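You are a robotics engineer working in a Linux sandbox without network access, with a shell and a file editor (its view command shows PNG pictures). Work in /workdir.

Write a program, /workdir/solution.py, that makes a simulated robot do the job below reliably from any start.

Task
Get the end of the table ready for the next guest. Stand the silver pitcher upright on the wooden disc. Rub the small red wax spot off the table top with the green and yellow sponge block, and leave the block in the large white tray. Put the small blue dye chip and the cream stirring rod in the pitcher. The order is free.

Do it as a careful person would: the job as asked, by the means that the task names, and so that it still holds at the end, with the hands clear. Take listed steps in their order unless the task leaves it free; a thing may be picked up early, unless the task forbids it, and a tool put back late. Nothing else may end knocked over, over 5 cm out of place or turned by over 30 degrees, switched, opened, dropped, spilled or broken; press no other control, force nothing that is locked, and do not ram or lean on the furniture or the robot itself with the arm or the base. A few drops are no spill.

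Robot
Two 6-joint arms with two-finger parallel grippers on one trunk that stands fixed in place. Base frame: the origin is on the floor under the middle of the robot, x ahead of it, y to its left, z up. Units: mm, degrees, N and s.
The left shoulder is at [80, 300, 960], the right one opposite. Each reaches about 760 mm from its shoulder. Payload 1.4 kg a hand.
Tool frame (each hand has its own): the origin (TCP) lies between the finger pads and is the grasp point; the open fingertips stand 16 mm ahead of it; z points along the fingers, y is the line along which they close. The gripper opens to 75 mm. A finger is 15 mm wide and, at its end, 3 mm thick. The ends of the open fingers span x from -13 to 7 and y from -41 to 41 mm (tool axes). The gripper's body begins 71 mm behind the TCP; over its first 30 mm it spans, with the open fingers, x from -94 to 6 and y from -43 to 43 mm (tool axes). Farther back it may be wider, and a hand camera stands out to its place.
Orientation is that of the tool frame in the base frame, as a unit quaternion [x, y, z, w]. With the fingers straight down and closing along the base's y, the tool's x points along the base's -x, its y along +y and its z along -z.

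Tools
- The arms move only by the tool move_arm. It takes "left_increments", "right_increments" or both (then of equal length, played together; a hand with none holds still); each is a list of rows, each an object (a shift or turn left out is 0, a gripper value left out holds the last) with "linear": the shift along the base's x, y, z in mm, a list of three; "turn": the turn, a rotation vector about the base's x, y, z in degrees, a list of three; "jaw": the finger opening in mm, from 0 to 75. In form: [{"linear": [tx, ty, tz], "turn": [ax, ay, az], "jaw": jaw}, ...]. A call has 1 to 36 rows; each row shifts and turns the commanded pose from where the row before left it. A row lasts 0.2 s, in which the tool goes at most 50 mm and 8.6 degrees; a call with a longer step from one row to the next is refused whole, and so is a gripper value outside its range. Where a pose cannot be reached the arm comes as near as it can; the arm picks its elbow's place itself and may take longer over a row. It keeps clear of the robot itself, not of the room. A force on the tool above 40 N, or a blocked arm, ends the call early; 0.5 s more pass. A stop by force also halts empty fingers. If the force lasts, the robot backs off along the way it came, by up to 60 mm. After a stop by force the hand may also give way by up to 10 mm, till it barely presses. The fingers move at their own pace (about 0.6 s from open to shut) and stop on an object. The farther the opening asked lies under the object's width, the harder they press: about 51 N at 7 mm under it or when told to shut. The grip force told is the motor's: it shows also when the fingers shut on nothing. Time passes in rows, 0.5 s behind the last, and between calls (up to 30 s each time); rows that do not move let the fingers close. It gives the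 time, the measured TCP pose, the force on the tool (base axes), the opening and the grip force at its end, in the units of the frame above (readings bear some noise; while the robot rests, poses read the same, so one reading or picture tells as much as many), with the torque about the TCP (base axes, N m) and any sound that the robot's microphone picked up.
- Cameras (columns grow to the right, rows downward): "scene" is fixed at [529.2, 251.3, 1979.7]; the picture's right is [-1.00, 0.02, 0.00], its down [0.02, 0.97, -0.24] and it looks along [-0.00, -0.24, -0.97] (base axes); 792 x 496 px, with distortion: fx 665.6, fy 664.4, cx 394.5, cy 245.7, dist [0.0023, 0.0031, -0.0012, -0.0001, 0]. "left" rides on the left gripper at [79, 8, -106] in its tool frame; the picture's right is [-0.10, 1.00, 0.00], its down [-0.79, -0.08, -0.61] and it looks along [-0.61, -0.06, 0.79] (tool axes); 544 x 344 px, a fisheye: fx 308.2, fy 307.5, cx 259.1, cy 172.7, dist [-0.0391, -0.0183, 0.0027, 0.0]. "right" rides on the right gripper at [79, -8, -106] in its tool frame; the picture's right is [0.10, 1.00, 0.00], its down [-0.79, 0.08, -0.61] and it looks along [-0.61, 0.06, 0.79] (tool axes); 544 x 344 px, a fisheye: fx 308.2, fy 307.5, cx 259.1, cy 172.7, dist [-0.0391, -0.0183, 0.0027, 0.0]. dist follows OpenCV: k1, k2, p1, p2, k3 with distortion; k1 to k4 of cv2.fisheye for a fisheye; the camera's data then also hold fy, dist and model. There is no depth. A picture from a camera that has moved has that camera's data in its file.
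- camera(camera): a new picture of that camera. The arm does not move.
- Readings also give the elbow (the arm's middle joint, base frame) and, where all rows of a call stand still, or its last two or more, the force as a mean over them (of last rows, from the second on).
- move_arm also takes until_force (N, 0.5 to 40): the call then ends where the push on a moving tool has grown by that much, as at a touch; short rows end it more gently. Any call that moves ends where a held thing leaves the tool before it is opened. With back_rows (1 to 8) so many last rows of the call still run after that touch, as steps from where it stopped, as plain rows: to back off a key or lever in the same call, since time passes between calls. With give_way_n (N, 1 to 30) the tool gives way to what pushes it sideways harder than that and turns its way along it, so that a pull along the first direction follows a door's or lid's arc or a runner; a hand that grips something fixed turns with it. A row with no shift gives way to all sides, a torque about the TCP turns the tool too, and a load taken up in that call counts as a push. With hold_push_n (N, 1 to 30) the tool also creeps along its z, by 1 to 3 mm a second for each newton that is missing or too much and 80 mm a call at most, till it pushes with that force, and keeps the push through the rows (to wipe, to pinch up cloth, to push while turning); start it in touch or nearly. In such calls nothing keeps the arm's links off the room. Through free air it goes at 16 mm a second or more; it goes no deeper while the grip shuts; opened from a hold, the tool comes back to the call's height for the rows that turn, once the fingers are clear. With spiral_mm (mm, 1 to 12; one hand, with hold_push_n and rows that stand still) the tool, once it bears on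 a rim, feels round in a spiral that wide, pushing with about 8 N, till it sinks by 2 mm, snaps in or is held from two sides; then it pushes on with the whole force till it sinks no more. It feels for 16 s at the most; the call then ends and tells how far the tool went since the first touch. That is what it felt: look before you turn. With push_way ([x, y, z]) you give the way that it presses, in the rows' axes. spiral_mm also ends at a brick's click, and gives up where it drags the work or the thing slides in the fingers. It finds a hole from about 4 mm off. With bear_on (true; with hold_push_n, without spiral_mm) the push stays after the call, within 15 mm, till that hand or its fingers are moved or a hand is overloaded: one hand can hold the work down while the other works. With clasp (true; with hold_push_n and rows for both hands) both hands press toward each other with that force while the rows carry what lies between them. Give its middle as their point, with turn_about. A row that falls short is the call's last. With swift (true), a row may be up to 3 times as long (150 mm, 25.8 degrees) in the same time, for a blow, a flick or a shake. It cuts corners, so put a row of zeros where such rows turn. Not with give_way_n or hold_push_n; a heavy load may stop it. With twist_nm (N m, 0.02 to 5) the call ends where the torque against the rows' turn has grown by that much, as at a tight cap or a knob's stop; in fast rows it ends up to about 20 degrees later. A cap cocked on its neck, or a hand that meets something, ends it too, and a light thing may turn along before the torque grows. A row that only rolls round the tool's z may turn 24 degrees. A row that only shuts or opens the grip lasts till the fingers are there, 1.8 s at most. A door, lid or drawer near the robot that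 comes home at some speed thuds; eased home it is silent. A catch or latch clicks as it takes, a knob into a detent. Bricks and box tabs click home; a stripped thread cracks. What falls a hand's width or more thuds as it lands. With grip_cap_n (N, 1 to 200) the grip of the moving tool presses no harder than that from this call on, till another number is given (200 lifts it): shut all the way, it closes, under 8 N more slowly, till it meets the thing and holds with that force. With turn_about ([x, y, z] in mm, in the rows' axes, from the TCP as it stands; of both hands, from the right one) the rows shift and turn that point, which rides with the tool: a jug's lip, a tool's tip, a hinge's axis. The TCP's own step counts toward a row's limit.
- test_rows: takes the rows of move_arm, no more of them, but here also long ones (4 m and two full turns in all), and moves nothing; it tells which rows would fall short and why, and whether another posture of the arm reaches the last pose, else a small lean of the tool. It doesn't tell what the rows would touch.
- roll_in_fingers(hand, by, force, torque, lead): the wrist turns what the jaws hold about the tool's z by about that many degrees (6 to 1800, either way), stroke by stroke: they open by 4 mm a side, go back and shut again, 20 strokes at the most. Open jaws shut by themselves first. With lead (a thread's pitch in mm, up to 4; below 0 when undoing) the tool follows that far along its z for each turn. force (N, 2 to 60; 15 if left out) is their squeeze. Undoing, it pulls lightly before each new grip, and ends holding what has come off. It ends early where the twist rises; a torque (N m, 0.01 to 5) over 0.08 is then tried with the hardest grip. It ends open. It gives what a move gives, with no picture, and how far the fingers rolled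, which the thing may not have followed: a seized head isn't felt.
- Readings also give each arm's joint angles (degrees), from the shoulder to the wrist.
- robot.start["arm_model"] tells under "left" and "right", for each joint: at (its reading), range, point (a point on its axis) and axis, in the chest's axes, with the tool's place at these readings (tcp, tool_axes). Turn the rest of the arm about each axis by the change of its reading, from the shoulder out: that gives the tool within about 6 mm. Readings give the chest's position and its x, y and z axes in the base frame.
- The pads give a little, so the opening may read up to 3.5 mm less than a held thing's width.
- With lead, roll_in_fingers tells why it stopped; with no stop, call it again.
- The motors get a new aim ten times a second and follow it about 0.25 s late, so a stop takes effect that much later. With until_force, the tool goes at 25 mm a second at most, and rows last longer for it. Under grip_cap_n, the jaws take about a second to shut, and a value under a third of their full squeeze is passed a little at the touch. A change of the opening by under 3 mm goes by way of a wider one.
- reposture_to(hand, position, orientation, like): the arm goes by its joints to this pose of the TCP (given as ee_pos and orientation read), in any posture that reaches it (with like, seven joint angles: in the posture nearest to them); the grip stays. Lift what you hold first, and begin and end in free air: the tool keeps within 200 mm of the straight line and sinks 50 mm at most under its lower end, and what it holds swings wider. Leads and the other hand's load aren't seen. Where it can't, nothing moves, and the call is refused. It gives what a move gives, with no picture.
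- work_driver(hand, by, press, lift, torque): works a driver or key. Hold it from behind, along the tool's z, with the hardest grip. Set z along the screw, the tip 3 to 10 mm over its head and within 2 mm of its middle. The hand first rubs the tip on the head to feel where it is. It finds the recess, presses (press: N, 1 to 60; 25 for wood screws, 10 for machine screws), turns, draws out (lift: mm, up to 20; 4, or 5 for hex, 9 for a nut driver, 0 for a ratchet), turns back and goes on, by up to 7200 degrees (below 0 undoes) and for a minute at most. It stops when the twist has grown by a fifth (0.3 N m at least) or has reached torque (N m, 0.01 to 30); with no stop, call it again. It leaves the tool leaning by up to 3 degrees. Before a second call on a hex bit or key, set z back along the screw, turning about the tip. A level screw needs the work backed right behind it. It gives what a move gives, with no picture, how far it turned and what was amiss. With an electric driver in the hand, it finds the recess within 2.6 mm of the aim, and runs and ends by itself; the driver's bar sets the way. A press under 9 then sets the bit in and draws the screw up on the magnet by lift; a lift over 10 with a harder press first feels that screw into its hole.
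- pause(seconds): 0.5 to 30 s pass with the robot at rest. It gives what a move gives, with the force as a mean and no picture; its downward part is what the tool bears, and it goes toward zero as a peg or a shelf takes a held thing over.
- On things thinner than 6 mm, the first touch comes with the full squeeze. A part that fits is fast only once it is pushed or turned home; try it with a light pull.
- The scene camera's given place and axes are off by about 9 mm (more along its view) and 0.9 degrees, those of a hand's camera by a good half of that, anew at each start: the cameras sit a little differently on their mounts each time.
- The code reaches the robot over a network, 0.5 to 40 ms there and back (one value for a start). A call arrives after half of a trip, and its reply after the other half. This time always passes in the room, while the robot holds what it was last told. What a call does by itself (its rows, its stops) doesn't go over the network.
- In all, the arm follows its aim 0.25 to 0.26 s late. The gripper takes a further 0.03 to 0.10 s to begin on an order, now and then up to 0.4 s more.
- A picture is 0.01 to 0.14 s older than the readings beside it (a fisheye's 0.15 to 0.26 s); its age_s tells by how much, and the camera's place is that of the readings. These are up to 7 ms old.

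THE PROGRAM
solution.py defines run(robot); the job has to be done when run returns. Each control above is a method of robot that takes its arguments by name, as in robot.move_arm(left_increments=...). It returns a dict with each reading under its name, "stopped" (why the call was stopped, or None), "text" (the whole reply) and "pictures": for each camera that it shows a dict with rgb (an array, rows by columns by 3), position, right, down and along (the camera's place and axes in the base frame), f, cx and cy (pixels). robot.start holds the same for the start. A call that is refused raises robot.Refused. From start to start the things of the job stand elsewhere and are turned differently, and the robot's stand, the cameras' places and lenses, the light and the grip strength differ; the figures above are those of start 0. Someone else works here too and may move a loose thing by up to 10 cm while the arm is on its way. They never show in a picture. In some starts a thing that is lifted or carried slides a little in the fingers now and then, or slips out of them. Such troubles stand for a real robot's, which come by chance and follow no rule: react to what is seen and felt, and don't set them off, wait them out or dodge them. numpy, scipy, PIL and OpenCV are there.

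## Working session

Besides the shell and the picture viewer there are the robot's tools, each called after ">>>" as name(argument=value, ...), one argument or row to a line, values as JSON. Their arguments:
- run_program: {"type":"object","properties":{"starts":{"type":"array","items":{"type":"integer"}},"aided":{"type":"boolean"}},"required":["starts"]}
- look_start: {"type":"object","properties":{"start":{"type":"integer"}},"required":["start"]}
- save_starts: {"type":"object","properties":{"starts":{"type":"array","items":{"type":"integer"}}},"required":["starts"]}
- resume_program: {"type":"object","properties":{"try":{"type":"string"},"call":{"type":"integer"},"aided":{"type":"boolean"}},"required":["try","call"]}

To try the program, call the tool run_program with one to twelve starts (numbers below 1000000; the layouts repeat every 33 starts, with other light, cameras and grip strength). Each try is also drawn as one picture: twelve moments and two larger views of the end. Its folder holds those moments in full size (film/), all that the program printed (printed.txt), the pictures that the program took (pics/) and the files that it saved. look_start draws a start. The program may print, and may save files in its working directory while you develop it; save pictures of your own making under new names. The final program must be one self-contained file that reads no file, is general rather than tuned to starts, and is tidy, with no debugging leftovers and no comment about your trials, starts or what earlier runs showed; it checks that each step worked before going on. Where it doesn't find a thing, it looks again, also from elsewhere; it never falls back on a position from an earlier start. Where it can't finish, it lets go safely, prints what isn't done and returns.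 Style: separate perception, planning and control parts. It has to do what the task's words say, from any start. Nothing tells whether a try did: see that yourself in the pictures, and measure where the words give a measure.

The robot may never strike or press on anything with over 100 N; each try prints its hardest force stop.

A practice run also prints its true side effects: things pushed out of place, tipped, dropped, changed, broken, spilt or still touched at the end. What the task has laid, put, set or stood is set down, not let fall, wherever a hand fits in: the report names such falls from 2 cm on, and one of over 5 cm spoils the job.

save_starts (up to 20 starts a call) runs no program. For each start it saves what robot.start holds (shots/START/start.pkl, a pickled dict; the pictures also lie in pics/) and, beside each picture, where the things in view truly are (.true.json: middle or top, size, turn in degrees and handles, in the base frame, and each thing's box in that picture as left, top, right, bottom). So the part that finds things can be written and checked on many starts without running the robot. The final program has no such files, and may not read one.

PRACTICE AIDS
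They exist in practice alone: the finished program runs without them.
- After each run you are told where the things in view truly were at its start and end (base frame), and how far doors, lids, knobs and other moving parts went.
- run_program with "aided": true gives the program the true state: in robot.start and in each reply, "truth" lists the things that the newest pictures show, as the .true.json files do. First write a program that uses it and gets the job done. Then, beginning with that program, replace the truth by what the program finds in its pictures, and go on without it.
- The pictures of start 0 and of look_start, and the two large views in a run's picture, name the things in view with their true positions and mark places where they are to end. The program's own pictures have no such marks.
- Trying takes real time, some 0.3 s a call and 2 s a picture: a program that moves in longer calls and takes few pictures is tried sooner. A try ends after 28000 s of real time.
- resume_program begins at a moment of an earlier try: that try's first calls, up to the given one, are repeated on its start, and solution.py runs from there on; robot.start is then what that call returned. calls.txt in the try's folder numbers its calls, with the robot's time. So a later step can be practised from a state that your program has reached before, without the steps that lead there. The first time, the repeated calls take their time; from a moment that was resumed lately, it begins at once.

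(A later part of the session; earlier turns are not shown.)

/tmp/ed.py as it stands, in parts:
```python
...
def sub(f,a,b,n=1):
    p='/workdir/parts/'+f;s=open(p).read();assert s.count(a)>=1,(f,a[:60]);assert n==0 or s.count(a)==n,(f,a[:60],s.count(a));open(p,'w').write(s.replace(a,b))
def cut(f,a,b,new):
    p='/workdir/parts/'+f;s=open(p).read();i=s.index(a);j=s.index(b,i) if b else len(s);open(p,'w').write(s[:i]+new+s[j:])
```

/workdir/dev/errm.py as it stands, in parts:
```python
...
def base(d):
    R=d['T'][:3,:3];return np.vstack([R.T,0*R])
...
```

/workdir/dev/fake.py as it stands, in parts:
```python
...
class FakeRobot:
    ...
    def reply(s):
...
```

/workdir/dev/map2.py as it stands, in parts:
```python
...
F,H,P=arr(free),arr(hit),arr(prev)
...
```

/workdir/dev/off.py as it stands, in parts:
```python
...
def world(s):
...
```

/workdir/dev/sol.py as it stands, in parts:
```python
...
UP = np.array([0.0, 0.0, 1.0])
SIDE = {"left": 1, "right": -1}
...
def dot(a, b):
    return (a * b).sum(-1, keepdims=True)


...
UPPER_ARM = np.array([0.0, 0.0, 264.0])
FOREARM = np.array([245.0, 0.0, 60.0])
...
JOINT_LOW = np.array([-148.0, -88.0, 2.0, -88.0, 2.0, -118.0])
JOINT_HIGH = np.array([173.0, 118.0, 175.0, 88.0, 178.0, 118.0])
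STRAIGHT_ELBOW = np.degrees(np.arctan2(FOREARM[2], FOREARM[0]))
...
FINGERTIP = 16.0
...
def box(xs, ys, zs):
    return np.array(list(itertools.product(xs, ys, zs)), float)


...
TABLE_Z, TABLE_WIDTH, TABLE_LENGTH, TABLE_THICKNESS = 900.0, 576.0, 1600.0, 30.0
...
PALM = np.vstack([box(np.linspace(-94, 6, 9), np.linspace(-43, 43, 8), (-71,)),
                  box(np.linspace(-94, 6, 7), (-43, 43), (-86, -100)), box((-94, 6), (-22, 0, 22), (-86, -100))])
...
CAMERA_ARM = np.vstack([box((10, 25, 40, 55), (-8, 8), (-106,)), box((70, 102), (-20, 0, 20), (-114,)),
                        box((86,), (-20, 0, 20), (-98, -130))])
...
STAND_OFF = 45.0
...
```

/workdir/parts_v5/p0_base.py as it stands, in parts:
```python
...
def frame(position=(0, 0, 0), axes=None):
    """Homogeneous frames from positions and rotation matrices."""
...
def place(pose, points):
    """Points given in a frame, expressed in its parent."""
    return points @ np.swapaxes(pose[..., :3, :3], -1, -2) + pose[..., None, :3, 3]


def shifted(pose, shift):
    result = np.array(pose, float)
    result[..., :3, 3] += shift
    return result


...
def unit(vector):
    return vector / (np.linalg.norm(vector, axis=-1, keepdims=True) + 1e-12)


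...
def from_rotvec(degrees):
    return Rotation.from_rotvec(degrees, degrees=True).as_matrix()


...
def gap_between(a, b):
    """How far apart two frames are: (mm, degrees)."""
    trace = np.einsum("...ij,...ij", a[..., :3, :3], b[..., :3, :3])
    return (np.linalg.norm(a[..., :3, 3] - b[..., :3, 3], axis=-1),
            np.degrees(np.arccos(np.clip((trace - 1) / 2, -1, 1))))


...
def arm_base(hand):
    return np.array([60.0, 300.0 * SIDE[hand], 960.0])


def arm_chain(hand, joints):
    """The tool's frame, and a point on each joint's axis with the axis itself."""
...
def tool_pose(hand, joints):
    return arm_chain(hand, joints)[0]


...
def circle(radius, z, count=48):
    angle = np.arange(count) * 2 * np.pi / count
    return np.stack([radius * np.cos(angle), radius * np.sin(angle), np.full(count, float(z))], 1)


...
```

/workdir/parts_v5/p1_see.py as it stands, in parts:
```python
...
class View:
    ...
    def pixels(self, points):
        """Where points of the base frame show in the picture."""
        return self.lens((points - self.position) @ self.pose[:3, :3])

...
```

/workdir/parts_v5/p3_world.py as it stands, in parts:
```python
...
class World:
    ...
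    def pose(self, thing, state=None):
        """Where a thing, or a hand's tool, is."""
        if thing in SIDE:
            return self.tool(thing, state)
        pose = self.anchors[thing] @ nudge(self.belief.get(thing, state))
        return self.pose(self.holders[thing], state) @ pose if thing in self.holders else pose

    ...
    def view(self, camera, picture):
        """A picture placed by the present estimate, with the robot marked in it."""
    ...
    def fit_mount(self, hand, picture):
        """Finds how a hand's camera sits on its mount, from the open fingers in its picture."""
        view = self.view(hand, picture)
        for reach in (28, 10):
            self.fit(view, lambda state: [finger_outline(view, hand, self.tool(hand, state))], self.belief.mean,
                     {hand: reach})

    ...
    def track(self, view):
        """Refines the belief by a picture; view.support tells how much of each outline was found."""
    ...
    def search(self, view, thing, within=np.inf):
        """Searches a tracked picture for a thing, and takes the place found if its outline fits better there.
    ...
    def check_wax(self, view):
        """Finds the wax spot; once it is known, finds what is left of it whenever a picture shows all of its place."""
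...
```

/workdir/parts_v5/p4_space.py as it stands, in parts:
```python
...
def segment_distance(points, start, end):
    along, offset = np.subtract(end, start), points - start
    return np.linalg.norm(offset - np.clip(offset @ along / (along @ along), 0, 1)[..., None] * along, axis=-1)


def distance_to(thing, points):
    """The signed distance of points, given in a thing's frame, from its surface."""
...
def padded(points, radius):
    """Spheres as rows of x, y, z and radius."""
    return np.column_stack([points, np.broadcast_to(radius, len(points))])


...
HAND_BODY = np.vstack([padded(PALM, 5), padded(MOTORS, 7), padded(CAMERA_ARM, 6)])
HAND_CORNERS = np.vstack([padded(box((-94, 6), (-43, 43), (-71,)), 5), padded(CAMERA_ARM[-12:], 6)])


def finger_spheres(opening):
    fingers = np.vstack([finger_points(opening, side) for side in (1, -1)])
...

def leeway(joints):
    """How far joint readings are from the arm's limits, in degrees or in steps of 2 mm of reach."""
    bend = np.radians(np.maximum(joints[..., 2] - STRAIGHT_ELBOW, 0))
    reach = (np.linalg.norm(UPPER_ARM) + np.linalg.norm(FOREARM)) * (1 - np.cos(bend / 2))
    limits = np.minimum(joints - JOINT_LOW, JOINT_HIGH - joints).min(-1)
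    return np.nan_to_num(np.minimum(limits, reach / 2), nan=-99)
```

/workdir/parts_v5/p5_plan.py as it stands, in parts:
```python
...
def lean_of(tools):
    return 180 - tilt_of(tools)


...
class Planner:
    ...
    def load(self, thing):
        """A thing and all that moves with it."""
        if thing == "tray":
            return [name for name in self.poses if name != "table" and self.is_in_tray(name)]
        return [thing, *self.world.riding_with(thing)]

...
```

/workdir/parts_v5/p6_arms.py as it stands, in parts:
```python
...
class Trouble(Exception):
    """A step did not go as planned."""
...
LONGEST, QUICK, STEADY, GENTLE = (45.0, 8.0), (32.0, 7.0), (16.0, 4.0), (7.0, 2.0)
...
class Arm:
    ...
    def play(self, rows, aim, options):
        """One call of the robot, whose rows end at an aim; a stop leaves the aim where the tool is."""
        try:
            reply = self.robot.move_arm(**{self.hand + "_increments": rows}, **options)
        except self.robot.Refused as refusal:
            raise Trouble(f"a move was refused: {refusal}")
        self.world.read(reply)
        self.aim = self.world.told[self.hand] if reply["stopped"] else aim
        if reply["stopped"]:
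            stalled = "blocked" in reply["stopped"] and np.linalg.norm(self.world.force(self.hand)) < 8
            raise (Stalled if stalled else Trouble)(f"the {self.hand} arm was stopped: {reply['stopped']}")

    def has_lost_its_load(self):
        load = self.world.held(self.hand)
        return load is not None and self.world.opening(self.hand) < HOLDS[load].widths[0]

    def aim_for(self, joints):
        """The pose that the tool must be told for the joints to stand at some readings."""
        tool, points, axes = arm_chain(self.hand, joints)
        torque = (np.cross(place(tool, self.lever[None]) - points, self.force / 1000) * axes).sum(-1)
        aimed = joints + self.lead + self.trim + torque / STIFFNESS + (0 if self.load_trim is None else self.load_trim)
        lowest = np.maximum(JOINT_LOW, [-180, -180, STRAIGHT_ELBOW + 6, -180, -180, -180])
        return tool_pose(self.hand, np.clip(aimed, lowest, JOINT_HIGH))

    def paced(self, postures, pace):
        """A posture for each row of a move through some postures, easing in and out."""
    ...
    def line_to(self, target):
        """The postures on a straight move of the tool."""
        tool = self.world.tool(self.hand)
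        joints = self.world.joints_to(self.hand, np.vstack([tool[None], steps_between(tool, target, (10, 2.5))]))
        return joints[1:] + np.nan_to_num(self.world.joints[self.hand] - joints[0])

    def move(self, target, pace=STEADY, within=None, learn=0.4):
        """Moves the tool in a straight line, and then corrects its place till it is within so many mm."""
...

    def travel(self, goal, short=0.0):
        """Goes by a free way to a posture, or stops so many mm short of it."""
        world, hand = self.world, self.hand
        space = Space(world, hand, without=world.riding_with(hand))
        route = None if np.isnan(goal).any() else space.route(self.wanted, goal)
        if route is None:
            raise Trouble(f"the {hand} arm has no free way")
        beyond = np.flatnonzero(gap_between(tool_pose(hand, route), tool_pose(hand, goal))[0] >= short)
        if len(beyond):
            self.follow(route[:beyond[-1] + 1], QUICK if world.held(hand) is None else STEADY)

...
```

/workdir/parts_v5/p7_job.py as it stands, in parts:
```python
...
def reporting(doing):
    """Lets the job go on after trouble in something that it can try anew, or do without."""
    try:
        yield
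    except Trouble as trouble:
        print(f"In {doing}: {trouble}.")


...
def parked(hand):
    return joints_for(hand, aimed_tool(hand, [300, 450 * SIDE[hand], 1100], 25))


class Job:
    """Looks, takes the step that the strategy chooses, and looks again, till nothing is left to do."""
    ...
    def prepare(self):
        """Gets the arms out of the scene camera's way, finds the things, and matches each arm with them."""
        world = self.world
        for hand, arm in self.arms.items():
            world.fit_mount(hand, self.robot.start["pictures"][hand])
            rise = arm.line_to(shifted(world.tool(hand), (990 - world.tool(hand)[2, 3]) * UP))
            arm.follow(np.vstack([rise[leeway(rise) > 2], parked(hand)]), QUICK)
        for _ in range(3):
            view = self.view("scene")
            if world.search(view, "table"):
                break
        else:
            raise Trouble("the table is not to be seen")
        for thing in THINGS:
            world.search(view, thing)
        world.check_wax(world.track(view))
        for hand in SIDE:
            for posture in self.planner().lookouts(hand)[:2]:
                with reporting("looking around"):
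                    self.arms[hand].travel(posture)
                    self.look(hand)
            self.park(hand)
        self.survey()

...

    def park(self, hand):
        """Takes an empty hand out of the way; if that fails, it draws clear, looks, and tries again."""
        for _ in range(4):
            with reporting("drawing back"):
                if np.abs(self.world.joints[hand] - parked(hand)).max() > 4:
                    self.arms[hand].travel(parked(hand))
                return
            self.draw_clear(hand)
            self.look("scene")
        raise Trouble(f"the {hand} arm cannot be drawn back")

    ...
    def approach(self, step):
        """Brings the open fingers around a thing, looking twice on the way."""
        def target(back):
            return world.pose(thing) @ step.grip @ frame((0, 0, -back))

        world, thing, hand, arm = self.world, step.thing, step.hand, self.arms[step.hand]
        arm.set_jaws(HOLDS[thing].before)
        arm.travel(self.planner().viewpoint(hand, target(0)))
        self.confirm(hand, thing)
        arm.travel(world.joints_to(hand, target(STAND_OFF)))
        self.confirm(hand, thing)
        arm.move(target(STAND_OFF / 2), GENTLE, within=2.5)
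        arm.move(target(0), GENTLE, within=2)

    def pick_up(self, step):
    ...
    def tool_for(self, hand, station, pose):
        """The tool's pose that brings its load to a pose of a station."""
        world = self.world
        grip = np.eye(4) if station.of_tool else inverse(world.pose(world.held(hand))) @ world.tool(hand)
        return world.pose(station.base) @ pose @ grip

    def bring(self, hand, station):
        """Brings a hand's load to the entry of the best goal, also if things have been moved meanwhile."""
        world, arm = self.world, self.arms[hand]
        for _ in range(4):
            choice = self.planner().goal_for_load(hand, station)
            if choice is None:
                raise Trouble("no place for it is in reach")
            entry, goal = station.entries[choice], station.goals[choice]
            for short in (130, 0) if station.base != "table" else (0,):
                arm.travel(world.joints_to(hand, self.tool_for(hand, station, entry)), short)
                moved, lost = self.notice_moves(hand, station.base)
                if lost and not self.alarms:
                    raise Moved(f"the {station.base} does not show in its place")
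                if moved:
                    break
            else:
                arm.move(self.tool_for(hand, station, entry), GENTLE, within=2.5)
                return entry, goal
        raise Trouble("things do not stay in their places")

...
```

```bash
cd /workdir/dev; cat > e1.py <<'E'
from ed import *
cut('p4_space.py','def leeway(joints):',None,'''def own_gap(joints):
    """How much nearer the hand may come to the robot itself: its upper arms, their bases, its stand and its mast."""
    tool, points, _ = arm_chain("left", joints)
    hull, shoulder = place(tool, HAND_HULL), points[..., None, 1, :]
    along = unit(points[..., None, 2, :] - shoulder)
    nearest = shoulder + np.clip(dot(hull - shoulder, along), 0, UPPER_ARM[2]) * along
    return np.minimum.reduce([
        np.linalg.norm(hull - nearest, axis=-1) - 64,
        segment_distance(hull, arm_base("left") - 80 * UP, arm_base("left") + 20 * UP) - 74,
        segment_distance(hull, arm_base("right"), arm_base("right") + UPPER_ARM) - 130,
        distance_to("stand", hull) - 36,
        np.hypot(hull[..., 0], hull[..., 1]) - 100]).min(-1)


def leeway(joints):
    """How far joint readings are from the arm's limits, in degrees or in steps of 2 mm of reach or of room."""
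    bend = np.radians(np.maximum(joints[..., 2] - STRAIGHT_ELBOW, 0))
    reach = (np.linalg.norm(UPPER_ARM) + np.linalg.norm(FOREARM)) * (1 - np.cos(bend / 2))
    limits = np.array(np.minimum(np.minimum(joints - JOINT_LOW, JOINT_HIGH - joints).min(-1), reach / 2))
    cramped = (limits > 0) & ((joints[..., 2] > 105) | (joints[..., 0] > 55))
    limits[cramped] = np.minimum(limits[cramped], own_gap(joints[cramped]) / 2)
    return np.nan_to_num(limits, nan=-99)
''')
sub('p4_space.py','''padded(CAMERA_ARM[-12:], 6)])
''','''padded(CAMERA_ARM[-12:], 6)])
HAND_HULL = np.vstack([box((-94, 6), (-43, 43), (-71,)), box((0,), (-41, 41), (FINGERTIP,)),
                       box((102,), (-20, 20), (-114,)), box((86,), (0,), (-98, -130)), box((-70, -18), (0,), (-200,))])
''')
sub('p6_arms.py','''        """One call of the robot, whose rows end at an aim; a stop leaves the aim where the tool is."""''','''        """One call of the robot, whose rows end at an aim; if it ends early, the aim stays with the tool."""''')
sub('p6_arms.py','''        self.aim = self.world.told[self.hand] if reply["stopped"] else aim
        if reply["stopped"]:
''','''        if reply["stopped"]:
            self.aim = self.world.told[self.hand]
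''')
sub('p6_arms.py','''{reply['stopped']}")
''','''{reply['stopped']}")
        if "out of reach" in reply["text"]:
            self.aim = self.aim_for(self.world.joints[self.hand])
            raise Trouble(f"the {self.hand} arm cannot go that way")
        self.aim = aim
''')
sub('p6_arms.py','''    def travel(self, goal, short=0.0):''','''    def arrive(self, target, within):
        """Moves the tool gently to a place that it must not miss."""
        self.move(target, GENTLE, within)
        if gap_between(self.world.tool(self.hand), target)[0] > within + 8:
            raise Trouble(f"the {self.hand} hand does not get to its place")

    def travel(self, goal, short=0.0):''')
sub('p7_job.py','''        arm.move(target(STAND_OFF / 2), GENTLE, within=2.5)
        arm.move(target(0), GENTLE, within=2)
''','''        arm.arrive(target(STAND_OFF / 2), within=2.5)
        arm.arrive(target(0), within=2)
''')
sub('p7_job.py','''                arm.move(self.tool_for(hand, station, entry), GENTLE, within=2.5)
''','''                arm.arrive(self.tool_for(hand, station, entry), within=2.5)
''')
sub('p7_job.py','''        for hand, arm in self.arms.items():
            world.fit_mount(hand, self.robot.start["pictures"][hand])
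            rise = arm.line_to(shifted(world.tool(hand), (990 - world.tool(hand)[2, 3]) * UP))
            arm.follow(np.vstack([rise[leeway(rise) > 2], parked(hand)]), QUICK)
''','''        for hand in SIDE:
            world.fit_mount(hand, self.robot.start["pictures"][hand])
            with reporting("raising the arms"):
                self.unfold(hand)
''')
sub('p7_job.py','''        world.check_wax(world.track(view))
        for hand in SIDE:
''','''        world.check_wax(world.track(view))
        for hand in SIDE:
            self.park(hand)
        for hand in SIDE:
''')
sub('p7_job.py','''    def park(self, hand):''','''    def unfold(self, hand):
        """Parks a hand before any thing is known.

        It first draws aside if it hangs below the table's top, and turns its camera away from the arm's base."""
        arm, tool = self.arms[hand], self.world.tool(hand)
        if place(tool, PALM)[:, 2].min() < TABLE_Z and lean_of(tool) < 20:
            arm.move(shifted(tool, [0, 60 * SIDE[hand], 0]))
        elif lean_of(tool) >= 20:
            upright = from_rotvec((lean_of(tool) - 8) * unit(np.cross(UP, tool[:3, 2])))
            arm.move(frame(tool[:3, 3], upright @ tool[:3, :3]))
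        tool = self.world.tool(hand)
        rise = arm.line_to(shifted(tool, max(TABLE_Z + 90 - tool[2, 3], 0) * UP))
        arm.follow(np.vstack([rise[leeway(rise) > 2], parked(hand)]), QUICK)

    def park(self, hand):''')
E
python3 e1.py; grep -n "def lean_of" -A3 ../parts/*; python3 build.py; python3 lint.py
cat > map5.py <<'E'
from map2 import *
import glob,re
t=time.time();lf=leeway(F);print('time',len(F),time.time()-t);lh=leeway(H)
print('hits',np.sort(lh)[::-1][:12]);print('free <3',(lf<3).mean(),'<12',(lf<12).mean())
for i in np.argsort(-lh)[:5]: print(H[i],own_gap(H[i]))
D=[]
for f in glob.glob('../runs/022*/map.pkl'): D+=pickle.load(open(f,'rb'))
print('other arm',[float(leeway(Q[int(re.search(r'\(row (\d+)',r)[1])]).round(1)) for h,Q,r in D if 'other arm' in r])
for q in [[.5,-51.3,163.2,27.3,91,-16],[75,-58,143,54,142,52],[66,-60,148,44,136,42],[-23,-58,151,46,26,-38],[0,7.9,118,53,90,0],parked('left')]: print(leeway(np.array(q,float)),own_gap(np.array(q,float)))
class R:
    Refused=KeyError
    def __init__(s,n): s.start=pickle.load(open(f'../shots/{n}/start.pkl','rb'))
for n in (25,220,223,22,8,0):
    J=Job(R(n));W=J.world;a=J.arms['left']
    def follow(p,pace,learn=0):
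        Q=a.paced(p,pace);print(n,'leeway',leeway(Q).round()[::2],'end',tool_pose('left',Q[-1])[:3,3],lean_of(tool_pose('left',Q[-1])).round());a.wanted=W.joints['left']=Q[-1]
    a.follow=follow;J.unfold('left')
E
python3 map5.py
```

```text
../parts/p5_plan.py:31:def lean_of(tools):
../parts/p5_plan.py-32-    return 180 - tilt_of(tools)
../parts/p5_plan.py-33-
../parts/p5_plan.py-34-
unused []
dups set()
attrs never read set()
time 65941 0.5128309726715088
hits [ 9.3  2.1  1.7  1.3  0.9  0.9  0.8  0.8  0.2  0.1  0.1 -0.4]
free <3 0.09094493562427018 <12 0.30211856053138414
[ 48.   46.3 104.9  78.7  22.6  65. ] -35.859175431221274
[-27.1 -29.3 164.4  16.   38.4  32.7] 4.1961283231593285
[  0.2  20.6 157.6  10.8 162.4 -90.8] 3.3821271444690524
[ 67.4 -31.4 147.4  77.6 133.1 -40. ] 2.6162641222242513
[-53.9  37.3 122.4  81.3  47.5  32.2] 1.8197274511843773
other arm [-8.0, -24.8, -40.8, -42.8, -17.6, -40.8, -12.6, -40.7, -27.8, -47.7]
-18.63924040379021 -37.27848080758042
-0.5359638950098784 -1.0719277900197568
-0.882663448851865 -1.76532689770373
-10.539122549260007 -21.078245098520014
28.850129613859053 57.70025922771811
10.027201223923512 77.46666898474078
25 leeway [-16. -14. -12. -10.  -5.] end [247.  313.4 878.1] 9.0
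25 leeway [-2.  6. 14. 13. 12. 10.] end [ 300.  450. 1100.] 25.0
220 leeway [-20. -18. -15. -14. -11.] end [236.6 313.4 868.9] 9.0
220 leeway [-8.  2. 11. 13. 12. 10.] end [ 300.  450. 1100.] 25.0
223 leeway [49. 49. 49.] end [395.4 365.2 773.6] 1.0
223 leeway [46. 34. 22.  8.  5.  7.  9.] end [ 300.  450. 1100.] 25.0
22 leeway [31. 17.  4.  6.  8. 10.] end [ 300.  450. 1100.] 25.0
8 leeway [ 1.  4.  8. 10.] end [ 300.  450. 1100.] 25.0
0 leeway [28. 18. 10. 10. 10. 10.] end [ 300.  450. 1100.] 25.0
```

```bash
cd /workdir/dev; python3 - <<'E'
from ed import *
sub('p4_space.py','(joints[..., 2] > 105)','(joints[..., 2] > 95)')
E
python3 build.py; cat both.sh; cat t_str.py; ls *.txt *.out 2>/dev/null; grep -v "NOTE None" ../runs/020_start26561/full.txt | grep -n "STEP\|after\|Not done\|RECOVER\|NOTICED"
```

```text
#!/bin/bash
cd /workdir/dev; export OMP_NUM_THREADS=1 OPENBLAS_NUM_THREADS=1
python3 $1 "${2:-list(range(33))}[0::2]" "${@:3}" > /tmp/a.txt 2>&1 & python3 $1 "${2:-list(range(33))}[1::2]" "${@:3}" > /tmp/b.txt 2>&1; wait; cat /tmp/a.txt /tmp/b.txt | sort -n -s
from off import *
from t_plan import d
def sim(W,n=14):
    W.spot=W.wax=np.array([[96.,-48,0]]);W.seen_inside={'chip','rod'};W.tray_home=inverse(W.pose('table'))@W.pose('tray');o=[];hist=[W.poses()]
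    for i in range(n):
        S=Strategy(W)
        if not S.undone(): break
        t=S.next_step()
        if not t.hand: o.append('STUCK '+str(S.undone()));break
        st=t.stations[-1];g=S.poses[st.base]@st.goals[t.choices[-1]]
        o.append(f"{t.thing[:3]}>{'wax>'*(len(t.stations)>1)}{st.base[:3]} {d(t)}"+(f"z{st.goals[t.choices[0]][2,3]:.0f}" if st.of_tool else '')+(f" {flat_distance(g,S.poses['tray']):.0f}mm" if t.thing=='tray' else ''))
        if len(t.stations)>1: W.wax=W.wax[:0]
        if st.base=='pitcher': W.put(t.thing,g if t.thing=='rod' else S.poses['pitcher'],resting(1,1),'pitcher')
        else:
            A=S.after(t)
            if t.thing=='tray': o[-1]+=f' miss{tray_gap(A.poses["tray"],S.poses["table"]@st.entries[t.choices[0]]):.0f}';W.slides+=1
            for k in S.load(t.thing):
                if k not in W.holders: W.put(k,A.poses[k],resting(1,1))
        hist.append(W.poses())
    else: o.append('LOOP')
    return o,hist
if __name__=='__main__':
  for s in eval(sys.argv[1]):
    t0=time.process_time();o,_=sim(world(s))
    print(s,' | '.join(o),f'{time.process_time()-t0:.0f}s',flush=True)
6:STEP #14 t34 sponge>wax>table 0.3 r/10
21:   after: pit(3,1,-0) dis(5,1,-0) tra(1,2,0) chi(3,1,0) rod(4,3,0) spo(2,1,0) inside set() wax 0 
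22:STEP #45 t98 pitcher>table 0.4 r/48+10
35:   after: pit(1,2,-0) dis(3,2,-0) tra(1,3,0) chi(2,1,0) rod(2,2,-0) spo(2,1,0) inside set() wax 0 
36:STEP #72 t163 sponge>tray 0.9 r/38
51:   after: pit(1,2,-0) dis(2,2,-0) tra(1,4,0) chi(2,1,0) rod(2,2,-0) spo(1,3,0) inside set() wax 0 
52:STEP #99 t214 chip>pitcher 0.1 l/12
56:   NOTICED chip (['pitcher'], False) look 34 pit(0,3,0) dis(1,3,-0) tra(-0,5,0) chi(1,1,0) rod(0,2,-0) spo(0,3,0)
58:   RECOVER #103 the pitcher has been moved
60:   after: pit(0,2,0) dis(1,3,-0) tra(-0,4,0) chi(1,2,0) rod(1,2,-0) spo(0,3,0) inside set() wax 0 
61:STEP #108 t246 pitcher>disc 0.0 l/48
78:   after: pit(1,2,-0) dis(-0,3,-0) tra(-1,4,0) chi(1,1,0) rod(1,2,-0) spo(-0,3,0) inside set() wax 0 offdisc 4
79:STEP #138 t313 chip>pitcher 1.1 l/12
95:   after: pit(0,2,-0) dis(-3,3,-0) tra(-1,4,0) rod(-0,1,-0) spo(-0,3,0) inside set() wax 0 
96:STEP #166 t368 rod>pitcher 0.5 l/12
114:   after: pit(0,2,-0) dis(-3,2,-0) tra(-1,4,0) rod(-17,34,7) spo(-1,3,0) inside {'rod'} wax 0 
135:Not done: the chip is not seen in the pitcher.
```

```bash
cd /workdir; sed -n 130,420p parts/p3_world.py
```

```text
        self.anchors[thing] = inverse(self.pose(holder)) @ pose if holder else pose
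        self.belief.reset(thing, sigma)
        if holder:
            self.holders[thing] = holder

    def forget(self, thing):
        self.anchors.pop(thing, None)
        self.holders.pop(thing, None)

    def let_go(self, thing, sigma):
        """Takes a thing to stand upright on whatever is under it."""
        pose = self.pose(thing)
        self.put(thing, standing(*pose[:2, 3], self.support_z(pose[:3, 3]), yaw_of(pose)), sigma)

    def held(self, hand):
        return next((thing for thing, holder in self.holders.items() if holder == hand), None)

    def riding_with(self, carrier):
        """All the things that move with a hand or a thing."""
        riders = [thing for thing, holder in self.holders.items() if holder == carrier]
        return riders + [thing for rider in riders for thing in self.riding_with(rider)]

    def support_z(self, point):
        """The height of what a thing would stand on at a place."""
        if "tray" in self.anchors and in_tray(self.pose("tray"), point):
            return TABLE_Z + TRAY_FLOOR
        if "disc" in self.anchors and np.linalg.norm(point[:2] - self.pose("disc")[:2, 3]) < DISC_RADIUS:
            return TABLE_Z + DISC_HEIGHT
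        return TABLE_Z

    # ---- the pictures

    def camera_pose(self, camera, view, state=None):
        if camera == "scene":
            return view.given @ nudge(self.belief.get("scene", state))
        return self.tool(camera, state) @ self.mounts[camera] @ nudge(self.belief.get((camera, "mount"), state))

    def view(self, camera, picture):
        """A picture placed by the present estimate, with the robot marked in it."""
        view = View(picture, self.gains[camera])
        view.camera, view.support = camera, {}
        view.pose = self.camera_pose(camera, view)
        for hand in SIDE if camera == "scene" else [camera]:
            tool, margin = self.tool(hand), 4
            for side in (1, -1):
                points = finger_points(self.opening(hand), side)
                view.hide(place(tool, points[points[:, 2] >= -10]), margin - 1)
                view.hide(place(tool, points[points[:, 2] <= -10]), margin)
            view.hide(place(tool, box((-94, 6), (-62, 62), (-62, -70))), margin)
            if camera == "scene":
                view.hide(place(tool, np.vstack([PALM, MOTORS])), margin)
                view.hide(place(tool, CAMERA_ARM), margin)
                centres, radii = arm_spheres(hand, self.joints[hand])
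                discs = centres[:, None] + radii[:, None, None] * circle(1.0, 0, 12)
                for pair in zip(discs, discs[1:]):
                    view.hide(np.vstack(pair), margin)
        if camera != "scene":
            view.hidden[int(0.885 * len(view.hidden)):] = 1
            view.hidden[view.rgb.max(2) < 4] = 1
        return view

    def relative_poses(self, view, names, state=None):
        """Where some things or hands are in a camera's frame."""
        to_camera = inverse(self.camera_pose(view.camera, view, state))
        return {name: to_camera @ self.pose(name, state) for name in set(names)}

    def fit(self, view, expected, state, reach):
        """Fits the belief to edges that are sought ever closer to the outlines expected of a state."""
        def misfits(states):
            relative = self.relative_poses(view, [e.thing for e in edges], states)
            return np.concatenate([e.misfit(relative[e.thing]) for e in edges], -1)

        for share in (1, 0.6, 0.35, 0.2, 0):
            view.pose = self.camera_pose(view.camera, view, state)
            edges = [outline.seek(int(max(3, share * reach[outline.thing]))) for outline in expected(state)]
            if not sum(len(e.points) for e in edges):
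                break
            state, covariance = self.belief.solve(misfits, state, np.concatenate([e.width for e in edges]),
                                                  np.concatenate([e.weight for e in edges]))
        else:
            self.belief.mean, self.belief.covariance = state, covariance
        view.pose = self.camera_pose(view.camera, view)

    def fit_mount(self, hand, picture):
        """Finds how a hand's camera sits on its mount, from the open fingers in its picture."""
        view = self.view(hand, picture)
        for reach in (28, 10):
            self.fit(view, lambda state: [finger_outline(view, hand, self.tool(hand, state))], self.belief.mean,
                     {hand: reach})

    def fit_things(self, view, things):
        """Fits the belief to the outlines of some things."""
        def expected(state):
            return outlines(view, {thing: self.pose(thing, state) for thing in self.anchors}, things)

        def score(states):
            relative = self.relative_poses(view, [o.thing for o in first], states)
            return sum(o.likeness(relative[o.thing]) for o in first)

        view.pose = self.camera_pose(view.camera, view)
        first, state = expected(self.belief.mean), self.belief.mean
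        doubt = {thing: self.doubt_in_pixels(view, thing) for thing in things}
        if first and max(doubt[o.thing] for o in first) > 12:
            state = self.belief.most_likely(score, self.random)
        self.fit(view, expected, state, {thing: min(doubt[thing], 16) for thing in things})
        view.support = self.support(view)

    def is_tracked(self, thing):
        """Glass, a squeezed sponge, and what is half hidden in the fingers or the pitcher show no sure outline."""
        if thing in self.holders:
            return self.holders[thing] in SIDE and thing in ("pitcher", "rod")
        return thing != "jar"

    def track(self, view):
        """Refines the belief by a picture; view.support tells how much of each outline was found."""
        things = [thing for thing in self.anchors if self.is_tracked(thing)]
        for thing in things:
            creep = (0.5, 0.5, 0, 0, 0, 0.1 if thing in ("table", "tray") else 0.5)
            self.belief.loosen(thing, np.divide(SLIDE_SIGMA, 7) if thing in self.holders else creep)
        before = self.belief.mean, self.belief.covariance
        self.fit_things(view, things)
        if view.camera in SIDE and self.agreement(view) < 0.5:
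            self.belief.mean, self.belief.covariance = before[0], before[1].copy()
            self.belief.loosen((view.camera, "wobble"), np.multiply(WOBBLE_SIGMA, 4))
            self.fit_things(view, things)
        present = [thing for thing in things if not self.is_absent(view, thing)]
        if present != things or self.agreement(view) < 0.55:
            self.belief.mean, self.belief.covariance = before
            self.fit_things(view, present)
        if self.held(view.camera) in things:
            self.refit(view, self.held(view.camera))
        if self.held(view.camera) == "pitcher" and self.fitting_share(view, "pitcher") < WELL_FITTING:
            self.search_hand(view, "pitcher")
        return view

    def doubt_in_pixels(self, view, thing):
        """How far from its expected place in a picture a thing's outline may show."""
        corners = np.vstack(list(PIECES[thing].values())) if thing != "table" else box((0, 300), (-200, 200), (0,))
        corners = corners[np.linspace(0, len(corners) - 1, 8).astype(int)]
        ahead = unit(place(self.pose(thing), corners) - view.position) @ view.pose[:3, 2] > 0.5
        spread = self.belief.spread(lambda state: view.lens(place(self.relative_poses(view, [thing], state)[thing],
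                                                                  corners)))
        return max(6, 3 * np.median(spread.max(1)[ahead])) if ahead.any() else 6

    def support(self, view):
        """For each thing: how many points of its outline fit the picture, and how many should show."""
        counts, relative = {}, self.relative_poses(view, self.anchors)
        for outline in outlines(view, self.poses(), self.anchors):
            fitting = np.abs(outline.seek(4).misfit(relative[outline.thing])) < 1 + 1.5 * outline.noise
            counts[outline.thing] = counts.get(outline.thing, 0) + np.array([fitting.sum(), outline.expected])
        return counts

    def agreement(self, view):
        """How much of the outlines of the standing things fits a picture."""
        counts = [count for thing, count in view.support.items() if thing not in self.holders]
        fitting, expected = sum(counts, np.array([5, 5]))
        return fitting / expected

    @staticmethod
    def fitting_share(view, thing):
        fitting, expected = view.support.get(thing, (0, 0))
        return fitting / (expected + 2)

    @staticmethod
    def is_absent(view, thing):
        fitting, expected = view.support.get(thing, (0, 0))
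        return expected >= 8 and fitting < 0.35 * expected

    @staticmethod
    def is_present(view, thing):
        fitting, expected = view.support.get(thing, (0, 0))
        return fitting >= 8 and fitting >= 0.5 * expected

    def find(self, view, thing):
        """Where a search of a whole picture finds a thing, or None."""
        if thing == "table":
            return find_table(view)
        if thing == "jar":
            return find_jar(view, self.pose("tray")) if "tray" in self.anchors else None
        if thing == "disc":
            return self.find_free_disc(view)
        if thing in ("tray", "rod"):
            return (find_tray if thing == "tray" else find_rod)(view, self.pose("table"))
        finder = {"pitcher": find_pitcher, "sponge": find_sponge, "chip": find_chip}[thing]
        return finder(view, self.pose("table"), self.support_z)

    def find_free_disc(self, view):
        """The disc, unless it is under the pitcher, where a shadow could be taken for it."""
        covers = [thing for thing in ("pitcher", "sponge") if thing in self.anchors]
        view = view.without(place(self.pose(thing), piece) for thing in covers for piece in PIECES[thing].values())
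        found = find_disc(view, self.pose("table"))
        under = found is not None and "pitcher" in covers and flat_distance(found, self.pose("pitcher")) < 50
        return None if under else found

    def start_anew(self, view, thing, found):
        """Starts a thing's estimate from where a search has found it in a picture."""
        if thing == "jar":
            return self.put(thing, found, resting(4, 1), "tray")
        if thing == "tray" and thing in self.anchors and abs(wrap(yaw_of(found) - yaw_of(self.pose(thing)))) > 90:
            found = found @ standing(0, 0, 0, 180)
        self.put(thing, found, resting(200, 60))
        ends = np.array([[-1, 0, 0], [1, 0, 0]]) * {"table": 250, "tray": 180, "chip": 20}.get(thing, 80)
        pixels = view.pixels(place(found, ends))
        width = np.full(4, 6 * view.focal[0] / np.linalg.norm(found[:3, 3] - view.position))

        def misfits(states):
            return (view.lens(place(self.relative_poses(view, [thing], states)[thing], ends)) - pixels).reshape(-1, 4)

        self.belief.mean, self.belief.covariance = self.belief.solve(misfits, self.belief.mean, width, 1.0)

    def fits_better(self, view, thing, change, least):
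        """Changes a thing's estimate and fits it to a picture; undoes both unless so much of its outline then fits."""
        saved = copy.deepcopy((self.belief, self.anchors, self.holders, view.pose, view.support))
        change()
        self.fit_things(view, [thing])
        if self.fitting_share(view, thing) > least:
            return True
        self.belief, self.anchors, self.holders, view.pose, view.support = saved
        return False

    def refit(self, view, thing):
        """Follows a thing that has shifted a little, on the table or in the fingers."""
        share, sigma = self.fitting_share(view, thing), SLIDE_SIGMA if thing in self.holders else (12, 12, 0, 0, 0, 12)
        if thing in view.support and share < WELL_FITTING:
            self.fits_better(view, thing, lambda: self.belief.loosen(thing, sigma), max(share + 0.2, 0.5))

    def search_hand(self, view, thing):
        """Finds a load anew that has slid or turned far between the fingers."""
        hand, poses, found = self.holders[thing], self.poses(), []
        tool, slides = self.tool(hand), frame(box(np.arange(-24, 25, 3), [0], np.arange(-24, 25, 3)))
        for angle in range(-48, 49, 4):
            turned = frame(axes=turn(1, angle)) @ inverse(tool) @ poses[thing]
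            tried = tool @ slides @ turned
            scores = sum((outline.likeness(inverse(view.pose) @ tried) for outline in
                          outlines(view, {**poses, thing: tool @ turned}, [thing])), np.zeros(len(tried)))
            found.append((scores.max(), tried[np.argmax(scores)]))
        for _, pose in sorted(found, key=lambda pair: -pair[0])[:3]:
            self.fits_better(view, thing, lambda: self.put(thing, pose, IN_HAND_SIGMA[thing], hand),
                             max(self.fitting_share(view, thing) + 0.15, 0.55))

    def search(self, view, thing, within=np.inf):
        """Searches a tracked picture for a thing, and takes the place found if its outline fits better there.

        Tells whether the picture shows the thing at all."""
        found, share = self.find(view, thing), self.fitting_share(view, thing)
        known, told_by_shape = thing in self.anchors, thing in ("pitcher", "disc", "rod")
        apart = flat_distance(found, self.pose(thing)) if known and found is not None else 0
        if found is None or apart > within:
            return self.is_present(view, thing)
        if thing == "jar" or not (known or told_by_shape):
            self.start_anew(view, thing, found)
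            return True
        if share > 0.8 and thing not in self.holders:
            return True
        vacated = not known or self.is_absent(view, thing) and thing not in self.holders
        least = max(share + 0.1, LEAST_SHARE[thing][not vacated])
        return self.fits_better(view, thing, lambda: self.start_anew(view, thing, found), least) or \
            known and apart < 15 and not told_by_shape or self.is_present(view, thing)

    def search_pitcher(self, view, thing):
        """Whether a picture shows the chip or the rod inside the pitcher; if so, it is taken to be there."""
        if "pitcher" not in self.anchors or thing not in self.handled & {"chip", "rod"}:
            return False
        found = (find_leaning_rod if thing == "rod" else find_sunken_chip)(view, self.pose("pitcher"))
        if found is not None:
            self.put(thing, found, resting(3, 3), "pitcher")
            self.seen_inside.add(thing)
        return found is not None

    def locate(self, view, thing):
        """Searches the pitcher for a thing that may have got into it, and else the whole picture."""
        lies_free = thing not in self.holders and self.is_present(view, thing)
        return not lies_free and self.search_pitcher(view, thing) or self.search(view, thing)

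    def has_wax(self):
        return self.wax is not None and len(self.wax) > 0

    def check_wax(self, view):
        """Finds the wax spot; once it is known, finds what is left of it whenever a picture shows all of its place."""
        table = self.pose("table")
        if self.spot is None:
            found = find_wax(view, table)
            self.spot = self.wax = None if found is None else place(inverse(table), found)
            return
        spot, poses = place(table, self.spot), self.poses()
        around = np.vstack([spot, 1.3 * spot - 0.3 * spot.mean(0)])
        if unobstructed(view, around, ("table", "table"), poses).mean() > 0.98:
            left = [patch for patch in red_patches(view, table, spot.mean(0))
                    if unobstructed(view, patch, ("table", "table"), poses).mean() > 0.5]
            self.wax = place(inverse(table), max(left, key=len, default=np.zeros((0, 3))))
            self.rubbed_unseen = False
```

```bash
cd /workdir/dev; (bash both.sh t_str.py > /tmp/str_new.txt 2>&1 &) ; grep -n "def find_sunken_chip" -A22 ../parts/p1_see.py; grep -v "NOTE None" ../runs/020_start26561/full.txt | sed -n 88,135p | cut -c1-200
```

```text
341:def find_sunken_chip(view, pitcher):
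342-    """The pitcher's own pose if blue shows on its floor."""
343-    x, y, z = pitcher[:3, 3]
344-    top = TopView(view, z + CHIP_HEIGHT, 1.5, (x - 70, x + 70), (y - 70, y + 70))
345-    patches = top.blobs((top.cue("blue") > 0.1) & through_mouth(view, pitcher, top.points))
346-    return pitcher if any(len(patch) * top.step ** 2 > 40 for patch in patches) else None
347-
348-
349-def redness(view, table):
350-    """A view of the table top, and how much redder each of its points is than the wood."""
351-    top = TopView(view, TABLE_Z, 1.5, *window(table))
352-    red, wood = top.cue("red"), top.cue("wood")
353-    on_table = over_table(table, top.points, 4) & top.seen
354-    excess = red - 0.4 * wood
355-    return top, (excess - np.median(excess[on_table & (wood > 0.1)])) * on_table
356-
357-
358-def find_wax(view, table):
359-    """The points of the largest red spot on the table top."""
360-    top, excess = redness(view, table)
361-    return max((p for p in top.blobs(excess > 0.05) if 60 < len(p) * top.step ** 2 < 5000), key=len, default=None)
362-
363-
     held chip 17.2 28.4 [0. 0. 0. 0. 0. 0.]
  52 #155 t348 left tray 0/10 spon 5/5 pitc 50/70 chip 10/17 | pit(0,2,-0) dis(-2,3,-0) tra(-1,4,0) chi(-0,0,-1) rod(-0,1,-0) spo(-0,4,0) jar(-1,7,0)
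     held chip 17.2 28.6 [0. 0. 0. 0. 0. 0.]
  53 #156 t348 scene tabl 92/92 tray 65/65 spon 34/34 pitc 24/26 | pit(0,2,-0) dis(-2,3,-0) tra(-1,4,0) chi(-0,0,-1) rod(-0,1,-0) spo(-0,3,0) jar(-1,7,0)
     held chip 17.2 28.6 [0. 0. 0. 0. 0. 0.]
  54 #164 t363 left tray 1/10 spon 3/3 pitc 56/81 | pit(0,2,-0) dis(-2,3,-0) tra(-1,4,0) rod(-0,1,-0) spo(-0,3,0) jar(-1,7,0)
  55 #166 t368 scene tabl 106/106 tray 65/65 disc 10/14 rod 45/53 spon 33/33 pitc 56/62 | pit(0,2,-0) dis(-3,3,-0) tra(-1,4,0) rod(-0,1,-0) spo(-0,3,0)
   after: pit(0,2,-0) dis(-3,3,-0) tra(-1,4,0) rod(-0,1,-0) spo(-0,3,0) inside set() wax 0 
STEP #166 t368 rod>pitcher 0.5 l/12
  56 #169 t378 left tabl 47/48 rod 22/32 pitc 3/4 | pit(0,2,-0) dis(-2,3,-0) tra(-1,4,0) rod(0,2,-0) spo(-0,4,0)
  57 #170 t378 scene tabl 94/96 tray 65/65 disc 11/14 spon 34/34 pitc 57/62 | pit(0,2,-0) dis(-3,3,-0) tra(-1,4,0) rod(0,2,-0) spo(-0,3,0)
  58 #172 t381 left tabl 44/48 rod 29/40 | pit(0,2,-0) dis(-3,3,-0) tra(-1,4,0) rod(0,1,-0) spo(-0,3,0)
  59 #173 t381 scene tabl 93/96 tray 65/65 disc 10/14 spon 34/34 pitc 53/62 | pit(1,2,-0) dis(-3,3,-0) tra(-1,4,0) rod(0,1,-0) spo(-0,3,0)
     grip err [0.3 0.5 1.3] 0.4 force [-1.2 -0.9  1.2]
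  60 #178 t391 left tabl 28/46 rod 26/38 | pit(1,2,-0) dis(-3,3,-0) tra(-1,4,0) rod(1,2,-1) spo(-0,3,0)
     held rod 15.0 38.9 [ 0.3  1.3  0.1 -0.2 -0.7 -0.3]
  61 #180 t399 left tabl 9/9 tray 21/39 spon 12/13 pitc 27/43 rod 26/39 | pit(0,3,-0) dis(-3,3,-0) tra(-1,5,0) rod(0,-1,0) spo(-1,3,0)
     held rod 15.0 39.4 [ 1.2  1.2  0.2 -0.2 -0.3 -0.2]
  62 #181 t399 scene tabl 92/92 tray 65/65 spon 34/34 pitc 31/33 | pit(0,3,-0) dis(-3,3,-0) tra(-1,5,0) rod(0,-1,0) spo(-1,3,0)
     held rod 15.0 39.4 [ 1.2  1.2  0.2 -0.2 -0.3 -0.2]
  63 #183 t406 left tray 3/29 spon 28/28 rod 25/39 | pit(0,2,-0) dis(-3,3,-0) tra(-1,5,0) rod(-1,1,-1) spo(-1,3,0) jar(-1,7,0)
     held rod 15.0 38.6 [ 1.1  1.2  0.5 -0.2 -0.4 -0.2]
  64 #184 t406 scene tabl 95/95 tray 52/52 disc 5/5 spon 33/33 pitc 38/44 rod 6/6 | pit(0,2,-0) dis(-3,2,-0) tra(-1,4,0) rod(1,1,-1) spo(-1,3,0) jar(-1,6,0)
     held rod 15.0 38.6 [ 1.4  1.6 -1.   0.  -1.9 -0.7]
  65 #195 t426 left tabl 3/3 tray 25/43 spon 31/31 pitc 38/44 rod 4/19 | pit(0,2,-0) dis(-3,2,-0) tra(-1,4,0) rod(-1,-3,6) spo(-1,3,0) jar(-1,7,0)
  66 #197 t431 scene tabl 107/107 tray 65/65 disc 10/14 spon 33/33 pitc 51/60 rod 12/19 | pit(0,2,-0) dis(-3,2,-0) tra(-1,4,0) rod(-1,-3,6) spo(-1,3,0)
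   after: pit(0,2,-0) dis(-3,2,-0) tra(-1,4,0) rod(-17,34,7) spo(-1,3,0) inside {'rod'} wax 0 
  67 #199 t436 left tabl 55/55 tray 33/40 disc 7/16 spon 8/8 pitc 28/49 rod 0/7 | pit(-0,2,-0) dis(-4,2,-0) tra(-1,4,0) rod(-17,33,7) spo(-0,4,0)
  68 #200 t436 scene tabl 95/95 tray 65/65 disc 12/15 spon 34/34 pitc 51/61 rod 0/14 | pit(0,2,-0) dis(-3,2,-0) tra(-1,4,0) rod(-17,33,7) spo(-0,4,0)
  69 #202 t440 left tabl 52/54 tray 34/34 disc 4/13 spon 14/15 pitc 35/36 rod 0/13 | pit(-0,2,-0) dis(-4,2,-0) tra(-1,4,0) rod(-17,33,7) spo(-0,3,0)
  70 #203 t440 scene tabl 94/94 tray 65/65 disc 12/14 spon 34/34 pitc 54/61 rod 0/14 | pit(-0,2,-0) dis(-3,3,-0) tra(-1,4,0) rod(-17,33,7) spo(-1,3,-0)
  71 #205 t444 left tabl 17/17 tray 21/41 spon 6/8 pitc 12/14 | pit(-0,2,-0) dis(-3,3,-0) tra(-1,4,0) rod(-17,33,7) spo(-1,3,-0)
  72 #206 t444 scene tabl 96/96 tray 54/54 disc 11/14 spon 31/31 pitc 52/61 rod 0/14 | pit(-0,2,-0) dis(-3,3,-0) tra(-1,4,0) rod(-17,33,7) spo(-1,3,-0)
  73 #208 t448 left tabl 16/16 tray 27/50 spon 28/28 pitc 46/75 rod 0/22 | pit(-0,2,-0) dis(-3,3,-0) tra(-1,5,0) rod(-17,33,7) spo(-1,3,-0)
  74 #209 t448 scene tabl 82/82 tray 65/65 spon 34/34 pitc 43/49 rod 0/4 | pit(-0,2,-0) dis(-3,2,-0) tra(-1,5,0) rod(-17,33,7) spo(-1,3,-0)
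  75 #211 t454 left tabl 31/32 tray 25/33 spon 29/31 | pit(-0,2,-0) dis(-3,3,-0) tra(-1,5,0) rod(-17,33,7) spo(-1,3,-0)
  76 #212 t454 scene tabl 101/101 tray 65/65 disc 13/14 spon 34/34 pitc 52/61 rod 0/14 | pit(-0,2,-0) dis(-3,3,-0) tra(-1,5,0) rod(-17,33,7) spo(-1,3,-0)
  77 #215 t463 right tabl 32/41 tray 50/52 disc 0/10 spon 32/32 pitc 23/24 rod 0/15 | pit(-0,2,-0) dis(-3,3,-0) tra(-1,5,0) rod(-17,33,7) spo(-1,3,-0)
  78 #216 t463 scene tabl 91/91 tray 65/65 disc 10/14 spon 34/34 pitc 50/61 rod 0/14 | pit(-0,2,-0) dis(-3,3,-0) tra(-1,5,0) rod(-17,33,7) spo(-1,3,-0)
  79 #218 t468 right tabl 22/36 tray 45/51 disc 2/11 spon 40/40 pitc 25/31 | pit(-0,2,-0) dis(-3,3,-0) tra(-1,5,0) rod(-17,33,7) spo(-1,3,-0)
  80 #219 t468 scene tabl 92/92 tray 63/63 disc 10/14 spon 34/34 pitc 48/61 rod 0/14 | pit(-0,2,-0) dis(-3,3,-0) tra(-1,5,0) rod(-17,33,7) spo(-1,3,-0)
  81 #221 t472 right tabl 8/8 tray 14/14 pitc 22/26 rod 0/22 | pit(-0,2,-0) dis(-3,3,-0) tra(-1,5,0) rod(-17,33,7) spo(-0,4,-0) jar(-1,7,0)
  82 #222 t472 scene tabl 94/95 tray 50/50 disc 11/14 spon 16/18 pitc 49/61 rod 0/14 | pit(-0,2,-0) dis(-3,3,-0) tra(-1,5,0) rod(-17,33,7) spo(-1,4,-0) jar(-1,7,0)
  83 #224 t476 right tabl 24/24 tray 57/61 disc 2/8 spon 19/19 pitc 35/37 rod 2/20 | pit(-0,2,-0) dis(-3,3,-0) tra(-1,5,0) rod(-17,34,7) spo(-1,4,-0) jar(-1,7,0)
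  84 #225 t476 scene tabl 102/102 tray 65/65 disc 11/14 spon 34/34 pitc 50/61 rod 0/14 | pit(-0,2,-0) dis(-3,3,-0) tra(-1,5,0) rod(-17,34,7) spo(-1,4,-0) jar(-1,7,0)
  85 #227 t481 right tabl 9/28 tray 3/3 disc 4/12 pitc 29/37 rod 0/21 | pit(-0,2,-0) dis(-3,3,-0) tra(-1,5,0) rod(-17,33,7) spo(-0,4,-0)
  86 #228 t481 scene tabl 101/101 tray 65/65 disc 10/14 spon 34/34 pitc 50/61 rod 0/14 | pit(-0,2,-0) dis(-3,3,-0) tra(-1,5,1) rod(-17,33,7) spo(-0,4,-0)
Not done: the chip is not seen in the pitcher.
```

```bash
cd /workdir/dev; cat > c1.py <<'E'
from t_sup import *
ims=[]
for k in (54,55,65,73,81,85):
    W,c,p,T=load(f'../runs/020_start26561/w{k:03d}.pkl');v=W.view(c,p);P=W.pose('pitcher')
    u=v.pixels(place(P,circle(62,112)));lo=np.maximum(u.min(0)-25,0).astype(int);hi=(u.max(0)+25).astype(int)
    im=v.rgb[:,:,::-1].copy();chip=[t for t in T if 'chip' in t['name']]
    for x in v.pixels(place(P,circle(58,3,24))): cv2.circle(im,tuple(x.round().astype(int)),0,(0,255,0),-1)
    x=v.pixels(np.array([[643.,134,925]]))[0];cv2.circle(im,tuple(x.round().astype(int)),1,(0,0,255),-1)
    ims.append(cv2.resize(im[lo[1]:hi[1],lo[0]:hi[0]],(400,400),interpolation=cv2.INTER_CUBIC));print(k,c,v.position,P[:3,3],[t['centre'] for t in chip])
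cv2.imwrite('../view/t.png',np.vstack([np.hstack(ims[:3]),np.hstack(ims[3:])]))
E
python3 c1.py; grep -n "def through_mouth" -A8 ../parts/p1_see.py; grep -n "def undone" -A22 ../parts/p5_plan.py
```

```text
54 left [ 499.4  176.1 1043.3] [602.9 148.6 913.8] []
55 scene [ 254.1  268.4 1968.1] [602.6 148.5 913.8] [[643.0, 134.0, 924.0]]
65 left [ 503.   214.6 1036.1] [602.6 149.  913.8] [[643.0, 134.0, 924.0]]
73 left [ 355.4  241.5 1111.8] [602.2 148.4 913.8] [[643.0, 134.0, 924.0]]
81 right [ 369.9 -106.5 1098.4] [602.  148.5 913.8] [[643.0, 134.0, 924.0]]
85 right [ 203.2  -41.4 1117.2] [602.1 148.8 913.8] [[643.0, 134.0, 924.0]]
334:def through_mouth(view, pitcher, points):
335-    """Which points are in line with the pitcher's mouth."""
336-    rays = points - view.position
337-    at_rim = points + rays * (pitcher[2, 3] + PITCHER_HEIGHT - points[..., 2:]) / rays[..., 2:]
338-    return np.linalg.norm(at_rim[..., :2] - pitcher[:2, 3], axis=-1) < PITCHER_RADIUS
339-
340-
341-def find_sunken_chip(view, pitcher):
342-    """The pitcher's own pose if blue shows on its floor."""
598:    def undone(self):
599-        world = self.world
600-        done = {"the wax spot is not seen to be gone": world.wax is not None and not world.has_wax(),
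601-                "the sponge is not in the tray": self.sponge_is_in_tray(),
602-                "the chip is not seen in the pitcher": self.is_in_pitcher("chip") and "chip" in world.seen_inside,
603-                "the rod is not seen in the pitcher": self.is_in_pitcher("rod") and "rod" in world.seen_inside,
604-                "the pitcher is not on the disc": self.pitcher_is_on_disc(),
605-                "the tray is not back in its place": not self.tray_is_away()}
606-        return [text for text, is_done in done.items() if not is_done]
607-
608-    def may_take(self, thing):
609-        return self.knows(thing) and sum(failure.thing == thing for failure in self.failures) < MOST_FAILURES and \
610-            (thing != "tray" or self.world.slides < MOST_SLIDES)
611-
612-    def wiping(self):
613-        """The wax's station, for as long as wax is seen and rubbing may still help."""
614-        world = self.world
615-        due = world.has_wax() and not world.rubbed_unseen and world.rubbings < MOST_RUBBINGS
616-        return [self.wax_station()] if due else []
617-
618-    def next_step(self):
619-        """The first kind of step that is easy; the harder they all are, the more roundabout kinds are weighed."""
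620-        kinds = [self.sponge_to_tray, self.wipe_only, self.tray_back, self.pitcher_step, self.tray_nearer,
```

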